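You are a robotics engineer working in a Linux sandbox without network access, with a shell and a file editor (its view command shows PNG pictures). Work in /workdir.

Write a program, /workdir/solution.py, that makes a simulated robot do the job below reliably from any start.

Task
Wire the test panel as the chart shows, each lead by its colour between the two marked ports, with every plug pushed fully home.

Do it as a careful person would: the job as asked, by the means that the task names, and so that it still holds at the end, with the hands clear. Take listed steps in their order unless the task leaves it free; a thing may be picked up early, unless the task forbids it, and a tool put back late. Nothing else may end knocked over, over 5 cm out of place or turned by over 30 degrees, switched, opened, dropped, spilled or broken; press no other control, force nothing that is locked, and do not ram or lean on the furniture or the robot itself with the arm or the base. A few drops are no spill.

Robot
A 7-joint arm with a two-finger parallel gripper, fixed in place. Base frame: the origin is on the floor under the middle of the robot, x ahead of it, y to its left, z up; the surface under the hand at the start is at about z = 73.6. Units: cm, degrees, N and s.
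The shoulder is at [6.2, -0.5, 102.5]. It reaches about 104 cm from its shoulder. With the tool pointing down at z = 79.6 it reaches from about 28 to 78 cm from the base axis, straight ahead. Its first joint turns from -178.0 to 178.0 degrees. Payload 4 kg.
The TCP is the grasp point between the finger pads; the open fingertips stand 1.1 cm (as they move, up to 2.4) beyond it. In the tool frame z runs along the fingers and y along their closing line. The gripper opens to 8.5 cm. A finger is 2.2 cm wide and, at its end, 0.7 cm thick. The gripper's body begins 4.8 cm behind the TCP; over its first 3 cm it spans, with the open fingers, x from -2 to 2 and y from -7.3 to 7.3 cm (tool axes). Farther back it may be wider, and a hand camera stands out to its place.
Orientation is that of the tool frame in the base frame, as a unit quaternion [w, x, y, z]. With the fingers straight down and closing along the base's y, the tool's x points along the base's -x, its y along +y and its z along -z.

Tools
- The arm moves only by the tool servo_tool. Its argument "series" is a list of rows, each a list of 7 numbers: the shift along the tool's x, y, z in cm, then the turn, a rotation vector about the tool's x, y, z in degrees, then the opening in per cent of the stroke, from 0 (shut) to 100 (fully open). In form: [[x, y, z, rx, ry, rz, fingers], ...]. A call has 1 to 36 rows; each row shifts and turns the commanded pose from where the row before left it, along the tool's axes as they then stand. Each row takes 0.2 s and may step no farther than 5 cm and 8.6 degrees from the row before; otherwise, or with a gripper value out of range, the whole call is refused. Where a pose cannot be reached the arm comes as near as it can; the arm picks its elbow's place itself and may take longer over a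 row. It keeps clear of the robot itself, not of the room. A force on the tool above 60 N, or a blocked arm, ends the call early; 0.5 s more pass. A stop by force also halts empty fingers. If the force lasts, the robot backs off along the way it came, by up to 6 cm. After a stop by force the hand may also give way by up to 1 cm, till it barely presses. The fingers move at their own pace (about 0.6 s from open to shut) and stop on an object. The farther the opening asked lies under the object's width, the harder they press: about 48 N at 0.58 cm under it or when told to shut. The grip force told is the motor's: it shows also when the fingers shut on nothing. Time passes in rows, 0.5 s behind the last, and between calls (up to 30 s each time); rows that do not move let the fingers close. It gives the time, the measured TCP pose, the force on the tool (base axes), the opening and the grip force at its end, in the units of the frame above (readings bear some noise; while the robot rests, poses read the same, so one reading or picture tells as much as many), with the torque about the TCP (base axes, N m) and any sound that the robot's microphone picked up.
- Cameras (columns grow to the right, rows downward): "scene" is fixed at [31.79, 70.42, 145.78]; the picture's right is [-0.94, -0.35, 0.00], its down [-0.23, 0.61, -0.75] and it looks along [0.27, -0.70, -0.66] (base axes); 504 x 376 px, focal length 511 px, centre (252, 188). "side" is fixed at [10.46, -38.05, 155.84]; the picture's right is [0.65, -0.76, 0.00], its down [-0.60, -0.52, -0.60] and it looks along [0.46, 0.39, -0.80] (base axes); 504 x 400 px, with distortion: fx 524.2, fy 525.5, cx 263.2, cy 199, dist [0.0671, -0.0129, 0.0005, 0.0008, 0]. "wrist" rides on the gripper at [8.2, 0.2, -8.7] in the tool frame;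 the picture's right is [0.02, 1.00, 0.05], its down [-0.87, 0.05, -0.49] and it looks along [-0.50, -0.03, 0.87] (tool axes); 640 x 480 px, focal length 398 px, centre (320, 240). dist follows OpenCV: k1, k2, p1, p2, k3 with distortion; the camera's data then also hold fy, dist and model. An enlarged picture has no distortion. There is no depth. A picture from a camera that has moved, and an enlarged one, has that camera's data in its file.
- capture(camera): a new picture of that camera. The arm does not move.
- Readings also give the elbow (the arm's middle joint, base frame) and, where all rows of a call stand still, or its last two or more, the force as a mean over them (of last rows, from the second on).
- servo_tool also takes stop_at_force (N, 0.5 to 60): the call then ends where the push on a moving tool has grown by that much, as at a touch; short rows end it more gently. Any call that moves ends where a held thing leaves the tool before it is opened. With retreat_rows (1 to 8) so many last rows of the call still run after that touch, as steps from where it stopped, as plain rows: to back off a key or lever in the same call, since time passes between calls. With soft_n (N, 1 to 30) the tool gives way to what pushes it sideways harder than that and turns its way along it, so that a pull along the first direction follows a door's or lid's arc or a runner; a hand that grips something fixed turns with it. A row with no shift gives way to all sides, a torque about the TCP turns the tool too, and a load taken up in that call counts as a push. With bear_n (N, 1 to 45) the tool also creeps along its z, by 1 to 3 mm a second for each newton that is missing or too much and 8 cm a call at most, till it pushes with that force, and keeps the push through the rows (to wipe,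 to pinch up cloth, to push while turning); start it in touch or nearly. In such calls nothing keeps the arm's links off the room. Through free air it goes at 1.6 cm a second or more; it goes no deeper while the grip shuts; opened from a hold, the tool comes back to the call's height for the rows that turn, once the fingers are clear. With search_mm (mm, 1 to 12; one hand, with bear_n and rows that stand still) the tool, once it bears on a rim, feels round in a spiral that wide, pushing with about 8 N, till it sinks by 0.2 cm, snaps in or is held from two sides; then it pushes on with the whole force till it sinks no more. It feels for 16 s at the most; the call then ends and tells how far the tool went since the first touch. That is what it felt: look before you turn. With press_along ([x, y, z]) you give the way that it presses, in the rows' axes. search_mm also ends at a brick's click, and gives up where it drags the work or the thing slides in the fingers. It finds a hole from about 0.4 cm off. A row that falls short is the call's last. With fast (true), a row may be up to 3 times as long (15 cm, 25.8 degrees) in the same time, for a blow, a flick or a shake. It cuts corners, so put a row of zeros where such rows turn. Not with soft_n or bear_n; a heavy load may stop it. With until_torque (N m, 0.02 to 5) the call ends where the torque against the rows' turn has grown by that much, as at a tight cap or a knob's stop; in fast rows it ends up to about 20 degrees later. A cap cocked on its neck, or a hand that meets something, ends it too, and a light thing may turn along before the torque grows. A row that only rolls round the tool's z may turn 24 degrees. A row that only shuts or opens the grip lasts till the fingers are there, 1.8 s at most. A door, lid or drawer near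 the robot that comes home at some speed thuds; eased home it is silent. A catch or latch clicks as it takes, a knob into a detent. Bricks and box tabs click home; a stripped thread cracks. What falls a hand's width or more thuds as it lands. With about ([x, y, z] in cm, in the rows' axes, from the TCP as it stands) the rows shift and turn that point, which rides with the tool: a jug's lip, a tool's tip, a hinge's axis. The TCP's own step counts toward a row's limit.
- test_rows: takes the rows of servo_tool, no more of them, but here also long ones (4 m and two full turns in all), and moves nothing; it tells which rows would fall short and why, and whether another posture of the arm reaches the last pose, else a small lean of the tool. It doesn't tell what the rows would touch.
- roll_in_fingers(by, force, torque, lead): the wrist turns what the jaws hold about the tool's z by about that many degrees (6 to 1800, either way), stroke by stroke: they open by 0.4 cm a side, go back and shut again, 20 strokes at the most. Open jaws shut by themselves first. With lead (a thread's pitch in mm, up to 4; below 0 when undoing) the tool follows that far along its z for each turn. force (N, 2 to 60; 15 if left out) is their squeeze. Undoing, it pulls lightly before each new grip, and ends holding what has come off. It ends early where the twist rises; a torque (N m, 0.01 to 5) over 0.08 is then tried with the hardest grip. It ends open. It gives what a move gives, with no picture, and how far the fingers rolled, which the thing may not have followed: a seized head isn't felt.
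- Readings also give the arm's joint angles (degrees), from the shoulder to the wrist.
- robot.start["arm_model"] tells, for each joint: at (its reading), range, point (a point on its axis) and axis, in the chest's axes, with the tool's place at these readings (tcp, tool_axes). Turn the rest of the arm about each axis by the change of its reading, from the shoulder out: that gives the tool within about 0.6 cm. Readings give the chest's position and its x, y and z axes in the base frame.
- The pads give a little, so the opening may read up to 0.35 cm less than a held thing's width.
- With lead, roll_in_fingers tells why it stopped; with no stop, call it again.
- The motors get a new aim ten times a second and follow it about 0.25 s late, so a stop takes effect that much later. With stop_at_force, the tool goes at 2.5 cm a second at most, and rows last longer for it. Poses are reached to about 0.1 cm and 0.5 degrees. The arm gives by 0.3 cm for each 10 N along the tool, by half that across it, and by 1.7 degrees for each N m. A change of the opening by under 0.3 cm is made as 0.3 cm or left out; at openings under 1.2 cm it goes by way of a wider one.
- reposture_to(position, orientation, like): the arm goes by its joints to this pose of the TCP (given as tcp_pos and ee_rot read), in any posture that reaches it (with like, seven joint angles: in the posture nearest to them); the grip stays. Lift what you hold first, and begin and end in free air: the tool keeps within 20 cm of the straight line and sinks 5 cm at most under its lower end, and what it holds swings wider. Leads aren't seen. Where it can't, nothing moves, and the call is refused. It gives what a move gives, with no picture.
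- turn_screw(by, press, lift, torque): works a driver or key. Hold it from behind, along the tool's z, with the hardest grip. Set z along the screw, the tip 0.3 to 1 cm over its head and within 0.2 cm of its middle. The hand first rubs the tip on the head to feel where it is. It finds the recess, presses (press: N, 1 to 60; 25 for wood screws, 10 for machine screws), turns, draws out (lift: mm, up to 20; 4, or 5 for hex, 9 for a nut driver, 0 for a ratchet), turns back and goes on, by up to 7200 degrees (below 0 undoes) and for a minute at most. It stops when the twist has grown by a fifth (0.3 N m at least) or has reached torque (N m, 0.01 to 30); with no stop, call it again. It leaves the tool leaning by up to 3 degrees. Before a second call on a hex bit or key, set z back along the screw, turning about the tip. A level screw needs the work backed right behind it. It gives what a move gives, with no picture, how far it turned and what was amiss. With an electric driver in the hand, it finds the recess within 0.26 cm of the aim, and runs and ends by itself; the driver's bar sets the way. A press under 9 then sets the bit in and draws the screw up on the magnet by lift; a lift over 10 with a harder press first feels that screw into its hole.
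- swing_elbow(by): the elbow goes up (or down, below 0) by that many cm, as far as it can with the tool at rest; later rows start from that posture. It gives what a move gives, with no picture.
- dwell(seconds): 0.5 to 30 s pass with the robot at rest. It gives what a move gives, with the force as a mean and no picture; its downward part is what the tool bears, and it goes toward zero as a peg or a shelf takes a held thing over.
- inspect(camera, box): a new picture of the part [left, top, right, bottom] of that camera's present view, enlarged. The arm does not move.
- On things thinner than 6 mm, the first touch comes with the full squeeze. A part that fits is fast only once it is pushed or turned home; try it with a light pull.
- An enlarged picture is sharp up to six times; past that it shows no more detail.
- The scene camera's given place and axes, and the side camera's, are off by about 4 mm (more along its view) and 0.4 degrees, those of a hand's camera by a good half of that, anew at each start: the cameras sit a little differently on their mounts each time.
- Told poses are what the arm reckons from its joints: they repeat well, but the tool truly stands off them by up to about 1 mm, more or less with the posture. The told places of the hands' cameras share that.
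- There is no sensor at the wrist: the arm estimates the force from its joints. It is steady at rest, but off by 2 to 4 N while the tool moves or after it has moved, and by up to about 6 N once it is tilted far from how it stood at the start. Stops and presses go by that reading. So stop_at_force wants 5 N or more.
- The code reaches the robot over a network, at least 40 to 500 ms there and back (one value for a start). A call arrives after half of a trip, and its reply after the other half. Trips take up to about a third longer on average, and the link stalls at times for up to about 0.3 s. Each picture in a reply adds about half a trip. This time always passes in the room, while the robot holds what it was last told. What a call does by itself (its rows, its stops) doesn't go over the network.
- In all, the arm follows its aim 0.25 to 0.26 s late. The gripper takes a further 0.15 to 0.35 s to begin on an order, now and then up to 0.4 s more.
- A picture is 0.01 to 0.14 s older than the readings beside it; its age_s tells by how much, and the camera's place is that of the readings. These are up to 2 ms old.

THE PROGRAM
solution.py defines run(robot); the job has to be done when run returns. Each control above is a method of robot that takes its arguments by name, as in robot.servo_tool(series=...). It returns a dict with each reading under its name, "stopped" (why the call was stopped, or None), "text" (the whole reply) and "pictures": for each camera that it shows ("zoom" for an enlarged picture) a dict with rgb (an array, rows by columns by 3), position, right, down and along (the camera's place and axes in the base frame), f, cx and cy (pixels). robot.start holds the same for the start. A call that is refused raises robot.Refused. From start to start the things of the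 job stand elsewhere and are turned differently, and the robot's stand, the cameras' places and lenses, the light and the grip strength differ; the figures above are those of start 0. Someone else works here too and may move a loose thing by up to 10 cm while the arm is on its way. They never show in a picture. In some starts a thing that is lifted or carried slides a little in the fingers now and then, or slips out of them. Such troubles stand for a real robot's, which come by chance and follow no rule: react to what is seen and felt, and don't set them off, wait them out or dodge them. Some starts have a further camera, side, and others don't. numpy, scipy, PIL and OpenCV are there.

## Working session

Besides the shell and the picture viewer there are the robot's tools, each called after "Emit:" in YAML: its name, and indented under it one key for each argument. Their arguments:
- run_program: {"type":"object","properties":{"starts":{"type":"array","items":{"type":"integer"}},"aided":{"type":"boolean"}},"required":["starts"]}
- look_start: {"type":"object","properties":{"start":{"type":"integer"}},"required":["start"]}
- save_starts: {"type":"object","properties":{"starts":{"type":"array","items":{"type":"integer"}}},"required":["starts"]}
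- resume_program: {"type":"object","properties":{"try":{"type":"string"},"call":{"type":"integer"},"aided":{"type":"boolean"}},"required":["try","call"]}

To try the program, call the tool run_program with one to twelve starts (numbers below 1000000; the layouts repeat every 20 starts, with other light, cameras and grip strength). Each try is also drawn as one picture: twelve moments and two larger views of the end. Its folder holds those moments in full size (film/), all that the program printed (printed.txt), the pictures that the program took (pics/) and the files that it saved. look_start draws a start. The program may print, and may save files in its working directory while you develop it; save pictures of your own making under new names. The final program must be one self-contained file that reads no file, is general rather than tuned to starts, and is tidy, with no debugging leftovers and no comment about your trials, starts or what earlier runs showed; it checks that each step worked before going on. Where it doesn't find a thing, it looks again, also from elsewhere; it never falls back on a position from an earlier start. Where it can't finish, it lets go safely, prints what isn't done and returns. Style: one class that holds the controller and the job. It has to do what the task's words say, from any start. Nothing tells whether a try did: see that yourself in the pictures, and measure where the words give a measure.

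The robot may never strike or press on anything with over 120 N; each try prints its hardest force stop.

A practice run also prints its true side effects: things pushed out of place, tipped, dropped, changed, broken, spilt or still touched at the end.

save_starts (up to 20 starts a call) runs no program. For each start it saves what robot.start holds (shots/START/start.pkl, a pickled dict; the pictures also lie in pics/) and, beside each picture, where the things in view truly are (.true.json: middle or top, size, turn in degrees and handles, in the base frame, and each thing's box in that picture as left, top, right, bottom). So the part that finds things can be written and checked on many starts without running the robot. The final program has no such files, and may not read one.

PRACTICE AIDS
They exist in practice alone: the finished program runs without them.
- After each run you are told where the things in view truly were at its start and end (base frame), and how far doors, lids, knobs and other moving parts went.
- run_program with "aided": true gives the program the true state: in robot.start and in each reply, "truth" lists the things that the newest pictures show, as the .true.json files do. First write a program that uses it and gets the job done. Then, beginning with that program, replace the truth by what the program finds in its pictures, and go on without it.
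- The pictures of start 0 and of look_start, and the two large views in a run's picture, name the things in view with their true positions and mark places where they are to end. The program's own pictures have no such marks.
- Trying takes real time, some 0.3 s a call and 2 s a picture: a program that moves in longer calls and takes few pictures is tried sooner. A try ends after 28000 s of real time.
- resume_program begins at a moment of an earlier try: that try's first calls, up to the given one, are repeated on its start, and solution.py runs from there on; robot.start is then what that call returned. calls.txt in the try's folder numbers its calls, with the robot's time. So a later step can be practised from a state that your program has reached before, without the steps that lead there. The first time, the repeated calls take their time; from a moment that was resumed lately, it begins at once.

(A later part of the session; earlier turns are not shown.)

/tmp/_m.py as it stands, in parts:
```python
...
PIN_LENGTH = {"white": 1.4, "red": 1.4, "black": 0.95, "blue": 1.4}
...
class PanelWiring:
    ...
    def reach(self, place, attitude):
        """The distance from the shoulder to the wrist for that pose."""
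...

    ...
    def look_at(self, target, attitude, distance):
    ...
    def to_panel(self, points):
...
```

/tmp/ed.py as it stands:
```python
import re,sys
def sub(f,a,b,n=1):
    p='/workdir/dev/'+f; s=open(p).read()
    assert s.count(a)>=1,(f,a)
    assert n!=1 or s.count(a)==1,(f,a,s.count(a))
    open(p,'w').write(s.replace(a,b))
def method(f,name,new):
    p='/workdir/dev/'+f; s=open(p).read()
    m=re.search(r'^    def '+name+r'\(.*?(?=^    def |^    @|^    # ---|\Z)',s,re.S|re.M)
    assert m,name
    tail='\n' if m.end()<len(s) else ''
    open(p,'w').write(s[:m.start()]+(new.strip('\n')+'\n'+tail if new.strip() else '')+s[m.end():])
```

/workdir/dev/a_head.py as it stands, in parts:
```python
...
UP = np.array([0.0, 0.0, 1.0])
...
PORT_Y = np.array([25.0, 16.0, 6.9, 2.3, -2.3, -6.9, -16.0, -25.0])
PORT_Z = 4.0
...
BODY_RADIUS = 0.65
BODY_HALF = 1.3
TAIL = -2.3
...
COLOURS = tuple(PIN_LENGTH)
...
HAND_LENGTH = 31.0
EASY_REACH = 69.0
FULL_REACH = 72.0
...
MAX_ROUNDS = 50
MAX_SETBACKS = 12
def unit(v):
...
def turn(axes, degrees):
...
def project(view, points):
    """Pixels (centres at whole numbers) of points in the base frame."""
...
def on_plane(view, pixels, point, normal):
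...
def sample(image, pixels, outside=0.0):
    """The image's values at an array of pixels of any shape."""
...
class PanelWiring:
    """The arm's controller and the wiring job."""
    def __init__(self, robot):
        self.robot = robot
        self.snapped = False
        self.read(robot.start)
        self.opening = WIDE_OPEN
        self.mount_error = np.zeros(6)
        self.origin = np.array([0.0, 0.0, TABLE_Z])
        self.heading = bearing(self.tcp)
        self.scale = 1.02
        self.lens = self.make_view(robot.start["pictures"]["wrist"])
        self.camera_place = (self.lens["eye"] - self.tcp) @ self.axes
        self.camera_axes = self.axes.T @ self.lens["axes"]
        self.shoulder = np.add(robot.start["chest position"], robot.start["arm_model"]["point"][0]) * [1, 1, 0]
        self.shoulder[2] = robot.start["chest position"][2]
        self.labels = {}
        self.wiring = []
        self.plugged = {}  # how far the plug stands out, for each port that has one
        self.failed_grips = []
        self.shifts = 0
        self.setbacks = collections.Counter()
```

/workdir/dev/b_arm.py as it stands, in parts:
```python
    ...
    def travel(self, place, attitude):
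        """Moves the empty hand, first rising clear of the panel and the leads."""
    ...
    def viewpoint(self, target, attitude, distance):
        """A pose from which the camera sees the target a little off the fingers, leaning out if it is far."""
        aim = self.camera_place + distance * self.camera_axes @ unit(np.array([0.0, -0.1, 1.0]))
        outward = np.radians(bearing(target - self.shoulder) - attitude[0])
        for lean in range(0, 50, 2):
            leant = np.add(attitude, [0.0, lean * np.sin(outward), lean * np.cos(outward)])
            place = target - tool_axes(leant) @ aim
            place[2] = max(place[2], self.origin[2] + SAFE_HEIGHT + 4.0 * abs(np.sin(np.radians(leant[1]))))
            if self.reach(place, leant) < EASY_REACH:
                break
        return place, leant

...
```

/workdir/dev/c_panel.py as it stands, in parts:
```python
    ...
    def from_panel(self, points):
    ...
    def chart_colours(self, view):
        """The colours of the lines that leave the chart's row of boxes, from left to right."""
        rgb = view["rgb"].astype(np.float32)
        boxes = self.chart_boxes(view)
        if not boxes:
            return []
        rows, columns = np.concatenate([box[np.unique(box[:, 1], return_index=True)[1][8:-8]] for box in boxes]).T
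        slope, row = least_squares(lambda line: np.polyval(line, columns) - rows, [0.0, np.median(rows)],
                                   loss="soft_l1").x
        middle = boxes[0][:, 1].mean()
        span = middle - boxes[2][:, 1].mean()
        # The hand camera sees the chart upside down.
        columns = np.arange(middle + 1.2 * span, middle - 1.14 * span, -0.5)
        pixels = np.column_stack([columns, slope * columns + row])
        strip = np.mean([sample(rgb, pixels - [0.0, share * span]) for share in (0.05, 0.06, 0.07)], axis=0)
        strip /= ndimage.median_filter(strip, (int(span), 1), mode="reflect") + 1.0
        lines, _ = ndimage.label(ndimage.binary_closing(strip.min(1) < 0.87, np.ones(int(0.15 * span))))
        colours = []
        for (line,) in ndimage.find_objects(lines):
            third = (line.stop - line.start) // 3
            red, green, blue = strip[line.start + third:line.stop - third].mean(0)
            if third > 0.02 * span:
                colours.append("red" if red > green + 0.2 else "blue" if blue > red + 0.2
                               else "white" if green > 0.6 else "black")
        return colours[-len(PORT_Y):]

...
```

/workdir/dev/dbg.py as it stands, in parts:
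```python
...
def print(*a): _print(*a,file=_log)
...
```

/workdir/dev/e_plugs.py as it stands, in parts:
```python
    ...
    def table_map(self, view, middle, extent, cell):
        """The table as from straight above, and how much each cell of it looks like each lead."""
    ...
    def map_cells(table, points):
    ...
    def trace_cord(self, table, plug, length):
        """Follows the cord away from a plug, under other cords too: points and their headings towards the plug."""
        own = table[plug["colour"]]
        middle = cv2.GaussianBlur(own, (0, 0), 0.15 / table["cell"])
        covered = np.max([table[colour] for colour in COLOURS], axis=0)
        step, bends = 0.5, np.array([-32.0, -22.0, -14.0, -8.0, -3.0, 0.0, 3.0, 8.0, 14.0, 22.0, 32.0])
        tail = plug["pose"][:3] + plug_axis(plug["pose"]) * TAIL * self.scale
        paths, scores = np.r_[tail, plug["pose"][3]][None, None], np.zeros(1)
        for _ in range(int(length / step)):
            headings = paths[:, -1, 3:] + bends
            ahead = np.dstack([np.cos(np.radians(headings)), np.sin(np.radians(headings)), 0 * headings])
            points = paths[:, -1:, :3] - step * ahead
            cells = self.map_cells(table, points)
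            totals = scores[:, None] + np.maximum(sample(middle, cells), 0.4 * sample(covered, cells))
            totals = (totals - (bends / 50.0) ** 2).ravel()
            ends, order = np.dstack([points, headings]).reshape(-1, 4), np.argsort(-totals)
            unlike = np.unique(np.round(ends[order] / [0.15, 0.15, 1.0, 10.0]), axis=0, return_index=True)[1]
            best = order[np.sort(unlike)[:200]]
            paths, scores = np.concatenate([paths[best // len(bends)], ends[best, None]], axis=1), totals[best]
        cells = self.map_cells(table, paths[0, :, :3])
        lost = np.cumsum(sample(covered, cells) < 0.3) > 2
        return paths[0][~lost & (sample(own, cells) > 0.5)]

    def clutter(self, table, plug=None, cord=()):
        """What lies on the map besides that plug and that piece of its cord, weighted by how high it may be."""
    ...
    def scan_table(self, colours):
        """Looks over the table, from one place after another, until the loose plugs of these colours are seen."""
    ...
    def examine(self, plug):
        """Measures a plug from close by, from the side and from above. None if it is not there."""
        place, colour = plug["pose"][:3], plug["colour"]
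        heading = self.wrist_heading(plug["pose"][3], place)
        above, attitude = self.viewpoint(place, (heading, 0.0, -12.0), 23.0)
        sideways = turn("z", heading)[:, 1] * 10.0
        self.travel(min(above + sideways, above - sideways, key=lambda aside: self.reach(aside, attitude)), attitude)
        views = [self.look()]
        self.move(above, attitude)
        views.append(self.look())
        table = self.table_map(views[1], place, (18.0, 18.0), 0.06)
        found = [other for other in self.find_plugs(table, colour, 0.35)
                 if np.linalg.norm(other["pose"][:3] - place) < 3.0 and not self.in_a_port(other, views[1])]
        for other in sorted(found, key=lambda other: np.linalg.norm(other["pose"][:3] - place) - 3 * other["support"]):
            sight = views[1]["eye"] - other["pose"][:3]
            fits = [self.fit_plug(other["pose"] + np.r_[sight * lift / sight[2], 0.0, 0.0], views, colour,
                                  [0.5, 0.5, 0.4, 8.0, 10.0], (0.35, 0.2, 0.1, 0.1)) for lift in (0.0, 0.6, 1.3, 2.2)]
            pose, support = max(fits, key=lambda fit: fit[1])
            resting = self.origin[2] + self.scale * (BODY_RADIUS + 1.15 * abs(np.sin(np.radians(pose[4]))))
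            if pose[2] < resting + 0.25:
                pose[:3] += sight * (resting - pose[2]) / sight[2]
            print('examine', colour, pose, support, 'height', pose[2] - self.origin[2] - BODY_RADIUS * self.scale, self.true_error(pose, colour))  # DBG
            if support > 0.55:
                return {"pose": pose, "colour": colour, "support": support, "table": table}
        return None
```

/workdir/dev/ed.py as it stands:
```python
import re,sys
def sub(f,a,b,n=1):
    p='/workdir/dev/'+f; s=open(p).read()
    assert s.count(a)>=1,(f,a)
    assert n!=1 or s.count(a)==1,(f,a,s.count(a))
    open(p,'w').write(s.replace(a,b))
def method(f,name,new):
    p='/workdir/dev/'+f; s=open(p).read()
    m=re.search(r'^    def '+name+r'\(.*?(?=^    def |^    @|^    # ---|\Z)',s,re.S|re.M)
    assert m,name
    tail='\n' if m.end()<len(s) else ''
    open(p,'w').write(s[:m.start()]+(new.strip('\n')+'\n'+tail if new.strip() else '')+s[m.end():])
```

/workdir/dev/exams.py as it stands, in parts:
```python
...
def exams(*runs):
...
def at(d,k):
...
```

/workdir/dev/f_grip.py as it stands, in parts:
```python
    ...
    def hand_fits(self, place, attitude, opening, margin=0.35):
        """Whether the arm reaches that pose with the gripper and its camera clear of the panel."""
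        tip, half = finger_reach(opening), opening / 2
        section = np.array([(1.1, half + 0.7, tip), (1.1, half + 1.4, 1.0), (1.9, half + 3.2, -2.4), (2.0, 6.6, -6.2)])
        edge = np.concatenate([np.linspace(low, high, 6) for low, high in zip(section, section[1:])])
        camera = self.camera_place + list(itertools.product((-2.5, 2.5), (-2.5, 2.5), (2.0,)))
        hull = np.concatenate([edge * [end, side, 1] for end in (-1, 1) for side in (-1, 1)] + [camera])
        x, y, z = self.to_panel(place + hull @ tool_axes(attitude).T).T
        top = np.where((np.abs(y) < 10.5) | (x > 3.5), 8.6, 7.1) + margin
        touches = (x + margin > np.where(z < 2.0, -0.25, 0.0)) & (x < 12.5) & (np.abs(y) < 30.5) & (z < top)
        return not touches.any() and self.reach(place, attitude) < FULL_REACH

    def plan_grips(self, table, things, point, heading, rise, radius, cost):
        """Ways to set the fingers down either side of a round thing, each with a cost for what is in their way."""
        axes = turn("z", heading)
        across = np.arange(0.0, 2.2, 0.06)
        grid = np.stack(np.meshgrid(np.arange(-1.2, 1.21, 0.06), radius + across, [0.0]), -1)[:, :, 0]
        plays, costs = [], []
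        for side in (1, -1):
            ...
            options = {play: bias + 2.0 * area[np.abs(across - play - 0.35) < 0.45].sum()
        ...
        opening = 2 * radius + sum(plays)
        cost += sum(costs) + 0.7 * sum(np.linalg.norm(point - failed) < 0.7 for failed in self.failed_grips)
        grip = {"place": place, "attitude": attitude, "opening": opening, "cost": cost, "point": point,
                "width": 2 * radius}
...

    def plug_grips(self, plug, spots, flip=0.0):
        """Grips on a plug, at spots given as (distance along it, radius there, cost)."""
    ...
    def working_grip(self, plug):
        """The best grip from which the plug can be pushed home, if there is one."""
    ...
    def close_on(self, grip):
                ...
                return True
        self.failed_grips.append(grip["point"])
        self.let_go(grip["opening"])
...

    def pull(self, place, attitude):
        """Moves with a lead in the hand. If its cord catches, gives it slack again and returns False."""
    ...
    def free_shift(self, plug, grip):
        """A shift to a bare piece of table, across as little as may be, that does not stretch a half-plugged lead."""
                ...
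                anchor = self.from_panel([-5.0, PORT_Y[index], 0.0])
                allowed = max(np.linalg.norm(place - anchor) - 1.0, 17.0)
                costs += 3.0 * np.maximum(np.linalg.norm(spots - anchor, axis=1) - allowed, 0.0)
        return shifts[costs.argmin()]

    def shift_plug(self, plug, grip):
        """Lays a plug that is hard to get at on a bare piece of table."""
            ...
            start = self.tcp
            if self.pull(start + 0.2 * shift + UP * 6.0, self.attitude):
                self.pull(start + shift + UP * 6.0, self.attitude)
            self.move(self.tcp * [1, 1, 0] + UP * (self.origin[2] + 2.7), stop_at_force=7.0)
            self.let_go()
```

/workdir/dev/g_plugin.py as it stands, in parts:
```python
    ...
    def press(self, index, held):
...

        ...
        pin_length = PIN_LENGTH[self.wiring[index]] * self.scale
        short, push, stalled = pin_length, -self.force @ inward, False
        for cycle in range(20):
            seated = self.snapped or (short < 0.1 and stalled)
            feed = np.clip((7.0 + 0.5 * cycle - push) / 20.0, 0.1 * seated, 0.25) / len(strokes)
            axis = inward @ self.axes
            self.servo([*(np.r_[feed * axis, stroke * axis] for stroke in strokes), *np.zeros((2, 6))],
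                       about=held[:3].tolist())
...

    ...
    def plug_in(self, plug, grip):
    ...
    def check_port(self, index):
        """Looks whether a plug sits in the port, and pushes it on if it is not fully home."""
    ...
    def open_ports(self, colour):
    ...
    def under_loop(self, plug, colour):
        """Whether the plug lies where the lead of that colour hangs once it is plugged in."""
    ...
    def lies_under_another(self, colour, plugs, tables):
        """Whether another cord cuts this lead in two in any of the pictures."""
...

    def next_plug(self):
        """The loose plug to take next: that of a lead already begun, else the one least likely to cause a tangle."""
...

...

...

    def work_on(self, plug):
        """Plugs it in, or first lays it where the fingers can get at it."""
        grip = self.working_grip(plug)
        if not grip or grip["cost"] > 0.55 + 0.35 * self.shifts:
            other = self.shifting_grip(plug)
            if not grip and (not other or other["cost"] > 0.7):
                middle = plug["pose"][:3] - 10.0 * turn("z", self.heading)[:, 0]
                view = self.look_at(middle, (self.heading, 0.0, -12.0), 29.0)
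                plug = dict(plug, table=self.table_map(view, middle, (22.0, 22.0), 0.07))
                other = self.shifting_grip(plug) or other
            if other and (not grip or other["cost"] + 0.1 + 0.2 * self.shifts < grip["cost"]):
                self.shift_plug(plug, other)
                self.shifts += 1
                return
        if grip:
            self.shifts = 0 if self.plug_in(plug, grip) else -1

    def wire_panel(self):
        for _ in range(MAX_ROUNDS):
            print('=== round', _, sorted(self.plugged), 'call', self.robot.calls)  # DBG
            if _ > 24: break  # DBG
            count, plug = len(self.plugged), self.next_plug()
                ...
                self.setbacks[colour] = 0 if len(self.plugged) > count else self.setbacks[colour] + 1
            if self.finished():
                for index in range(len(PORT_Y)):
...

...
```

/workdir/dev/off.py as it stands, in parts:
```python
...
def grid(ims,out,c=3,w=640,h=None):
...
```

View /workdir/v/m.jpg

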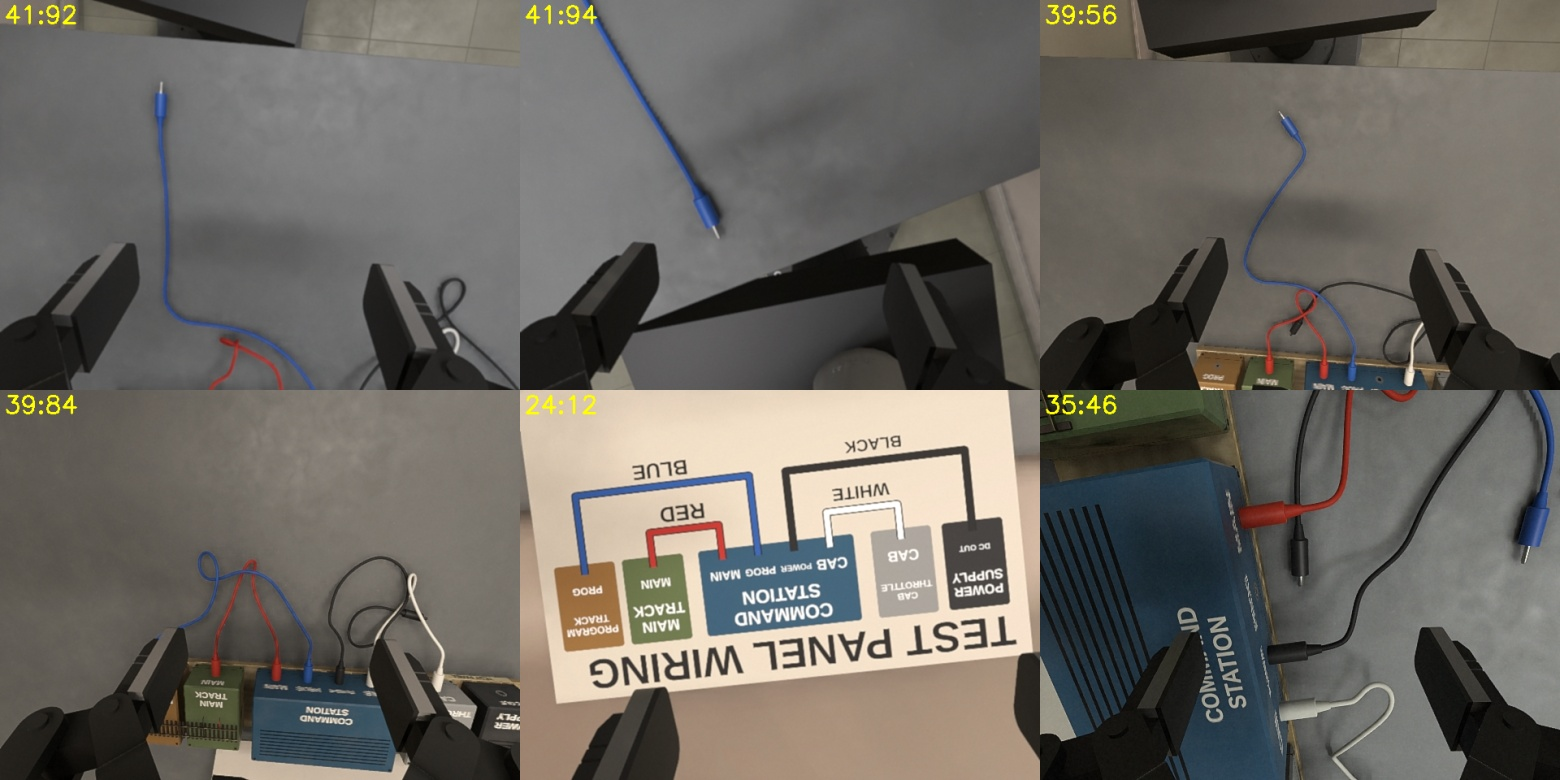

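```bash
cd /workdir && cat runs/01[34]_*/log.txt | grep "^  \. " | sed 's/.*J \[[^]]*\]//; s/[0-9.]\+/N/g' | cut -c1-110 | sort | uniq -c | sort -rn | head -12; cat > /tmp/e.py <<'E'
from ed import *
sub('a_head.py','EASY_REACH =','NEAR_REACH = 26.0\nEASY_REACH =')
sub('f_grip.py','and self.reach(place, attitude) < FULL_REACH','and NEAR_REACH < self.reach(place, attitude) < FULL_REACH')
sub('e_plugs.py','''        middle = cv2.GaussianBlur(own, (0, 0), 0.15 / table["cell"])
        covered = np.max([table[colour] for colour in COLOURS], axis=0)
''','''        middle = cv2.GaussianBlur(own, (0, 0), 0.15 / table["cell"])
        covered = np.max([table[colour] for colour in COLOURS], axis=0)
        merit = np.max([np.minimum(middle, 0.6 + 0.15 * middle), 0.5 * covered, 0.72 * (1 - table["seen"])], axis=0)
''')
sub('e_plugs.py','''            cells = self.map_cells(table, points)
            totals = scores[:, None] + np.maximum(sample(middle, cells), 0.4 * sample(covered, cells))
            totals = (totals - (bends / 50.0) ** 2).ravel()
''','''            gains = sample(merit, self.map_cells(table, points), 0.72) - (bends / 50.0) ** 2
            totals = (scores[:, None] + gains).ravel()
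''')
method('f_grip.py','shifting_grip','''
    def cord_grips(self, plug):
        """Grips on the cord behind a plug."""
        table, view, grips = plug["table"], plug["table"]["view"], []
        cord = self.trace_cord(table, plug, 18.0)
        cord[:, 2] = table["corner"][2]
        for index in range(2, len(cord) - 2):
            things = self.clutter(table, plug, cord[max(index - 4, 0):index + 5])
            point = on_plane(view, project(view, cord[index, :3]), self.origin + 0.2 * UP, UP)
            cost = 0.2 + 0.02 * index + 0.15 * max(self.shifts, 0)
            for flip in (0.0, 180.0):
                grips += self.plan_grips(table, things, point, cord[index, 3] + flip, 0.0, 0.3, cost)
        return grips

    def shifting_grip(self, plug):
        """The best grip of any kind, on the body, the pin or the cord, to lay the plug somewhere else."""
        spots = [(along, BODY_RADIUS, 0.0) for along in (-1.6, -0.8, 0.0, 0.8, 1.6)]
        spots.append((BODY_HALF + 1.35 / self.scale, 0.25, 0.4))
        grips = self.plug_grips(plug, spots) + self.plug_grips(plug, spots, 180.0) + self.cord_grips(plug)
        return min(grips, key=lambda grip: grip["cost"] + abs(grip["attitude"][0] - self.attitude[0]) / 2000,
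                   default=None)
''')
sub('f_grip.py','''        cost += sum(costs) + 0.7 * sum(np.linalg.norm(point - failed) < 0.7 for failed in self.failed_grips)
''','''        cost += sum(costs) + 0.7 * sum(np.linalg.norm(point - failed) < near for failed, near in self.failed_grips)
''')
sub('f_grip.py','self.failed_grips.append(grip["point"])','self.failed_grips.append((grip["point"], 0.7))')
sub('f_grip.py','''            if self.pull(start + 0.2 * shift + UP * 6.0, self.attitude):
                self.pull(start + shift + UP * 6.0, self.attitude)
''','''            if not all(self.pull(start + share * shift + UP * 6.0, self.attitude) for share in (0.2, 1.0)):
                print('TUG')  # DBG
                self.failed_grips.append((grip["point"], 2.5))
''')
open('/workdir/dev/f_grip.py','a').write('''
    def draw_out(self, index):
        """Follows the cord from a port to where it goes out of sight, and draws its hidden end into the open."""
        middle = self.from_panel([-15.0, PORT_Y[index], 0.0])
        view = self.look_at(middle, (self.heading, 0.0, -13.0), 42.0)
        table = self.table_map(view, middle, (30.0, 35.0), 0.08)
        body = on_plane(view, project(view, self.from_panel([-BODY_HALF, PORT_Y[index], PORT_Z])), table["corner"], UP)
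        plug = {"pose": np.r_[body, self.heading, 0.0], "colour": self.wiring[index], "table": table}
        cord = self.trace_cord(table, plug, 50.0)
        print('DRAW', len(cord))  # DBG
        if len(cord) > 24:
            heading = cord[-1, 3] + 180.0
            plug["pose"] = np.r_[cord[-1, :3] - TAIL * turn("z", heading)[:, 0], heading, 0.0]
            grips = self.cord_grips(plug)
            if grips:
                self.shift_plug(plug, min(grips, key=lambda grip: grip["cost"]))
''')
sub('g_plugin.py','other["cost"] + 0.1 + 0.2 * self.shifts < grip["cost"]','other["cost"] + 0.1 + 0.2 * self.shifts < grip["cost"]')
sub('g_plugin.py','0.1 * seated, 0.25) / len(strokes)','0.1 * seated, 0.25 if short > 0.65 else 0.14)')
sub('g_plugin.py','np.r_[feed * axis, stroke * axis]','np.r_[feed / len(strokes) * axis, stroke * axis]')
sub('g_plugin.py','short, push, stalled = pin_length, -self.force @ inward, False','short, push, stalled = (home - self.tcp) @ inward, -self.force @ inward, False')
sub('c_panel.py','''"red" if red > green + 0.2 else "blue" if blue > red + 0.2
                               else "white" if green > 0.6 else "black")''','''"red" if red > 1.3 * green + 0.1 else "blue" if blue > 1.5 * red + 0.15
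                               else "white" if green > 0.6 else "black")''')
E
./py /tmp/e.py; cat dev/charts.py
```

```text
   4908   
    154   ['heard: snap']
    113  stopped in row N: the force on the tool changed by as much a 
     62  stopped in row N: the force on the tool changed by as much  
     14   ['out of reach, approached as far as the arm can: row N (row N: joint N at its end (N is at the shoulder); s
      2   ['out of reach, approached as far as the arm can: row N (row N: joint N, N at its end (N is at the shoulder)
      2   ['heard: pop']
from off import *
bad=[]; n=0
for d in sorted(sum([glob.glob(f'runs/{a}_*') for a in sys.argv[1:]],[])):
    for l in open(d+'/log.txt'):
        if l.startswith('  view'): k=int(l.split()[1])
        if l.startswith('chart'):
            j=job(int(d.split('start')[1])); v=load(f'{d}/v{k:03d}.pkl',j); c=j.chart_colours(v); n+=1
            if c!='black white white black blue red red blue'.split():
                print(d,k,c); rgb=v['rgb'].astype(np.float32); logs=log_colour(rgb,1.0); light=rgb.min(-1)
                b=j.box_colours(logs-np.median(logs[light>=np.percentile(light,92)],axis=0))
                bad+=[v['rgb'],np.uint8(255*np.dstack([b['orange'],b['green'],b['teal']]))]
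print(n,'views')
if bad: grid(bad[:12],'v/m.jpg',4,400)
```

```bash
cd /workdir && cat > /tmp/e.py <<'E'
from ed import *
sub('a_head.py','self.shifts = 0','self.shifts = collections.Counter()')
sub('f_grip.py','max(self.shifts, 0)','max(self.shifts[plug["colour"]], 0)')
sub('b_arm.py','for lean in range(0, 50, 2):','for lean in sorted(range(-30, 50, 2), key=abs):')
sub('b_arm.py','if self.reach(place, leant) < EASY_REACH:','if NEAR_REACH + 3.0 < self.reach(place, leant) < EASY_REACH:')
sub('b_arm.py','leaning out if it is far."""','leaning where it has to."""')
sub('e_plugs.py','''        self.travel(min(above + sideways, above - sideways, key=lambda aside: self.reach(aside, attitude)), attitude)
''','''        aside = min(above + sideways, above - sideways, key=lambda spot: abs(self.reach(spot, attitude) - 48.0))
        self.travel(aside, attitude)
''')
method('g_plugin.py','next_plug','''
    def leads_in_turn(self):
        """The lead that is half plugged in, unless it gives trouble; else all that are left."""
        left = [colour for colour in COLOURS if self.open_ports(colour) and self.setbacks[colour] <= MAX_SETBACKS]
        return [colour for colour in left if len(self.open_ports(colour)) == 1 and self.setbacks[colour] < 4] or left

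    def next_plug(self, colours):
        """The loose plug of these colours that is easiest to take and least likely to cause a tangle."""
        plugs, tables = self.scan_table(colours)

        def effort(plug):
            colour, grip = plug["colour"], self.working_grip(plug)
            return (0.5 * (min(grip["cost"], 1.5) if grip else 1.5) + 3.0 * max(0.85 - plug["support"], 0.0)
                    + 0.2 * COLOURS.index(colour) + 0.4 * max(self.setbacks[colour] - 2, 0)
                    + 1.0 * self.lies_under_another(colour, plugs, tables[:2])
                    + 0.6 * sum(self.under_loop(other, colour) for other in plugs if other["colour"] != colour)
                    + 0.6 * any(self.under_loop(plug, done) for done in COLOURS if not self.open_ports(done)))

        print('efforts', [round(effort(p), 2) for p in plugs])  # DBG
        return min(plugs, key=effort, default=None)
''')
method('g_plugin.py','work_on','''
    def work_on(self, plug):
        """Plugs it in, or first lays it where the fingers can get at it. False if there is no way to take it."""
        colour, grip = plug["colour"], self.working_grip(plug)
        if not grip or grip["cost"] > 0.55 + 0.35 * self.shifts[colour]:
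            other = self.shifting_grip(plug)
            if not grip and (not other or other["cost"] > 0.7):
                middle = plug["pose"][:3] + 10.0 * unit(self.from_panel([-20.0, 0.0, BODY_RADIUS]) - plug["pose"][:3])
                view = self.look_at(middle, (self.heading, 0.0, -12.0), 29.0)
                wider = dict(plug, table=self.table_map(view, middle, (22.0, 22.0), 0.07))
                better = self.shifting_grip(wider)
                if better and (not other or better["cost"] < other["cost"]):
                    plug, other = wider, better
            if other and (not grip or other["cost"] + 0.1 + 0.2 * self.shifts[colour] < grip["cost"]):
                self.shift_plug(plug, other)
                self.shifts[colour] += 1
                return True
        if grip:
            self.shifts[colour] = 0 if self.plug_in(plug, grip) else -1
        return grip is not None
''')
method('g_plugin.py','wire_panel','''
    def take_next_step(self):
        """Brings one plug into its port, or nearer to being taken."""
        count, colours = len(self.plugged), self.leads_in_turn()
        sighted = self.next_plug(colours)
        plug = sighted and self.examine(sighted)
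        if sighted:
            colours = [sighted["colour"]]
        if not (plug and self.work_on(plug)):
            if sighted:
                self.failed_grips.append((sighted["pose"][:3], 1.5))
            for index in [index for index in self.plugged if self.wiring[index] in colours]:
                self.check_port(index)
                self.draw_out(index)
        for colour in colours:
            self.setbacks[colour] = 0 if len(self.plugged) > count else self.setbacks[colour] + (1 if sighted else 2)

    def wire_panel(self):
        for _ in range(MAX_ROUNDS):
            print('=== round', _, sorted(self.plugged), 'call', self.robot.calls)  # DBG
            if _ > 24: break  # DBG
            self.take_next_step()
            if not self.leads_in_turn():
                for index in range(len(PORT_Y)):
                    self.check_port(index)
                if not self.leads_in_turn():
                    return
''')
method('g_plugin.py','finished','')
E
./py /tmp/e.py; ./py dev/charts.py 011 013 014; cat > /tmp/a.py <<'E'
from exams import *
L=[e for e in exams('011_start0','014_start45','014_start46','014_start35','014_start41') ]
want={'0':(64,69),'45':(38,42,69,84),'46':(32,41),'35':(46,),'41':(94,)}
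ims=[]
for d,k,c,pose in L:
    if k not in want[d.split('start')[1]]: continue
    j,v=at(d,k); t=j.table_map(v,pose[:3],(18.,18.),0.06); p=dict(pose=pose,colour=c,table=t)
    cord=j.trace_cord(t,p,18.)
    g=j.shifting_grip(p); w=j.working_grip(p); print(d,k,c,len(cord),g and (round(g['cost'],2),j.to_panel(g['point'])),w and w['cost'])
    im=v['rgb'].copy()
    for u in project(v,cord[:,:3]*[1,1,0]+UP*t['corner'][2]): cv2.circle(im,tuple(map(int,u)),2,(0,255,0),-1)
    if g:
        u=tuple(map(int,project(v,g['point']))); cv2.circle(im,u,8,(255,255,0),2); cv2.arrowedLine(im,u,tuple(map(int,project(v,g['point']+j.free_shift(p,g)))),(255,255,0),1)
    ims.append(im)
for d,k,i in (('runs/014_start39',84,3),('runs/014_start39',48,4)):
    j,v=at(d,k); im=v['rgb'].copy()
    j.look_at=lambda *a:v
    tc=PanelWiring.trace_cord
    def trace(t,p,l):
        cord=tc(j,t,p,l)
        for u in project(v,cord[:,:3]*[1,1,0]+UP*t['corner'][2]): cv2.circle(im,tuple(map(int,u)),1,(0,255,0) if l>20 else (255,0,255),-1)
        return cord
    j.trace_cord=trace
    def sp(p,g):
        u=tuple(map(int,project(v,g['point']))); cv2.circle(im,u,8,(255,255,0),2); cv2.arrowedLine(im,u,tuple(map(int,project(v,g['point']+j.free_shift(p,g)))),(255,255,0),1)
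    j.shift_plug=sp; j.draw_out(i); ims.append(im)
grid(ims,'v/m.jpg',4,450)
E
./py /tmp/a.py
```

```text
27 views
runs/011_start0 64 black 16 (0.0, array([-16.701,  13.838,   0.673])) 0.0
runs/011_start0 69 black 16 (0.4, array([-8.767, -3.246,  0.191])) None
runs/014_start35 46 black 16 None None
runs/014_start41 94 blue 31 (0.38, array([-32.667, -23.35 ,   0.208])) None
runs/014_start45 38 red 22 (0.44, array([-12.401,  -7.538,   0.189])) 3.3208122431685396
runs/014_start45 42 red 23 (0.46, array([-13.294, -15.792,   0.189])) 4.588350760729702
runs/014_start45 69 red 22 (0.42, array([-6.917, -9.334,  0.189])) None
runs/014_start45 84 red 21 (0.46, array([-7.663, -9.826,  0.189])) None
runs/014_start46 32 black 20 (0.78, array([-9.893, -0.672,  0.197])) None
runs/014_start46 41 black 20 (0.8, array([-9.957, -0.669,  0.197])) None
DRAW 65
DRAW 97
```

View /workdir/v/m.jpg

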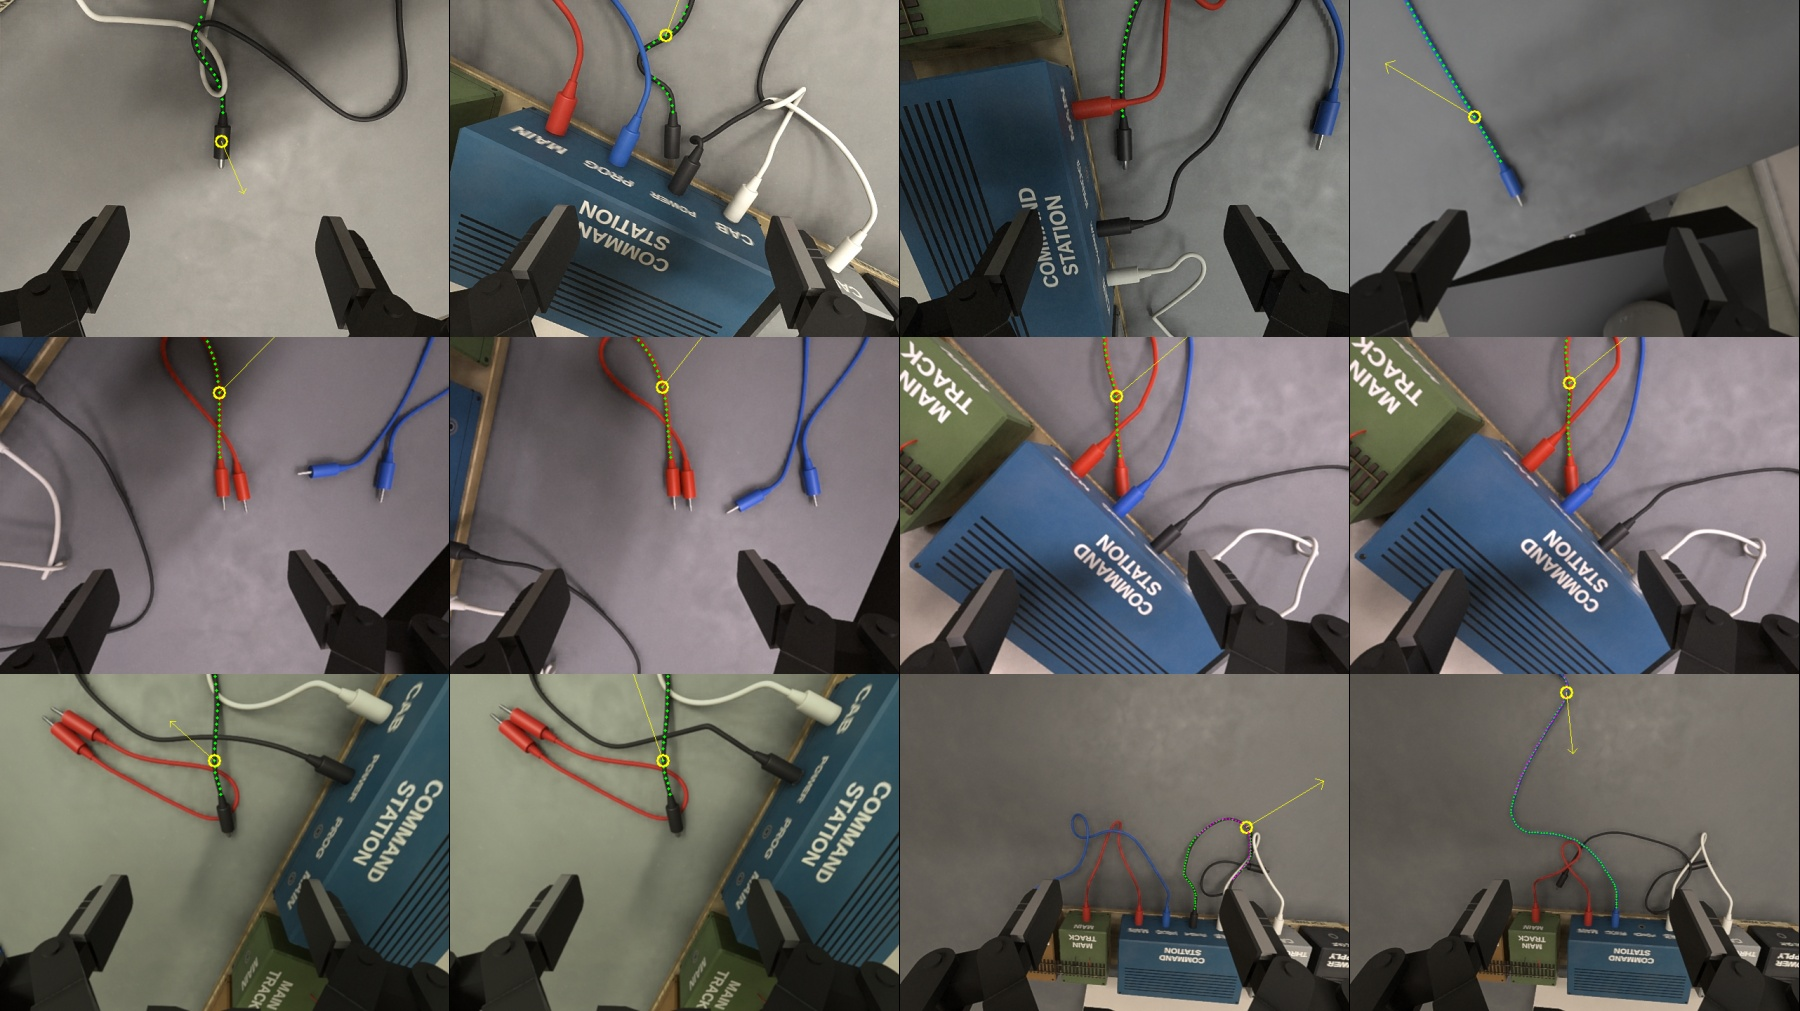

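```bash
cd /workdir && cat > /tmp/e.py <<'E'
from ed import *
method('f_grip.py','shifting_grip','''
    def carrying_grips(self, plug):
        """Grips anywhere on a plug's body or on its pin, either way round."""
        spots = [(along, BODY_RADIUS, 0.0) for along in (-1.6, -0.8, 0.0, 0.8, 1.6)]
        spots += [(BODY_HALF + beyond / self.scale, 0.25, cost) for beyond, cost in ((1.35, 0.3), (1.7, 0.4))
                  if beyond < PIN_LENGTH[plug["colour"]] + 0.45]
        return self.plug_grips(plug, spots) + self.plug_grips(plug, spots, 180.0)

    def shifting_grip(self, plug):
        """The best grip of any kind to lay the plug somewhere else."""
        return min(self.carrying_grips(plug) + self.cord_grips(plug), default=None,
                   key=lambda grip: grip["cost"] + abs(grip["attitude"][0] - self.attitude[0]) / 2000)
''')
sub('g_plugin.py','''            return (0.5 * (min(grip["cost"], 1.5) if grip else 1.5) + 3.0''','''            costs = [grip["cost"] if grip else 1.5, 1.5, *(0.7 + other["cost"] for other in self.carrying_grips(plug))]
            return (0.5 * min(costs) + 3.0''')
sub('f_grip.py','''                allowed = max(np.linalg.norm(place - anchor) - 1.0, 17.0)
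                costs += 3.0 * np.maximum(np.linalg.norm(spots - anchor, axis=1) - allowed, 0.0)
''','''                length = np.ptp(PORT_Y[np.array(self.wiring) == plug["colour"]]) + 9.0
                for end in (place, grip["point"]):
                    allowed = max(np.linalg.norm(end - anchor) - 1.0, length - np.linalg.norm(end - place))
                    costs += 2.0 * np.maximum(np.linalg.norm(end + shifts - anchor, axis=1) - allowed, 0.0)
''')
E
./py /tmp/e.py; ./py /tmp/a.py; ./mk full
```

```text
runs/011_start0 64 black 16 (0.0, array([-16.701,  13.838,   0.673])) 0.0
runs/011_start0 69 black 16 (0.4, array([-8.767, -3.246,  0.191])) None
runs/014_start35 46 black 16 None None
runs/014_start41 94 blue 31 (0.38, array([-32.667, -23.35 ,   0.208])) None
runs/014_start45 38 red 22 (0.38, array([-19.552,   0.396,   0.665])) 3.3208122431685396
runs/014_start45 42 red 23 (0.46, array([-13.294, -15.792,   0.189])) 4.588350760729702
runs/014_start45 69 red 22 (0.42, array([-6.917, -9.334,  0.189])) None
runs/014_start45 84 red 21 (0.46, array([-7.663, -9.826,  0.189])) None
runs/014_start46 32 black 20 (0.78, array([-9.893, -0.672,  0.197])) None
runs/014_start46 41 black 20 (0.8, array([-9.957, -0.669,  0.197])) None
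DRAW 65
DRAW 97
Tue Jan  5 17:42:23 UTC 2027
```

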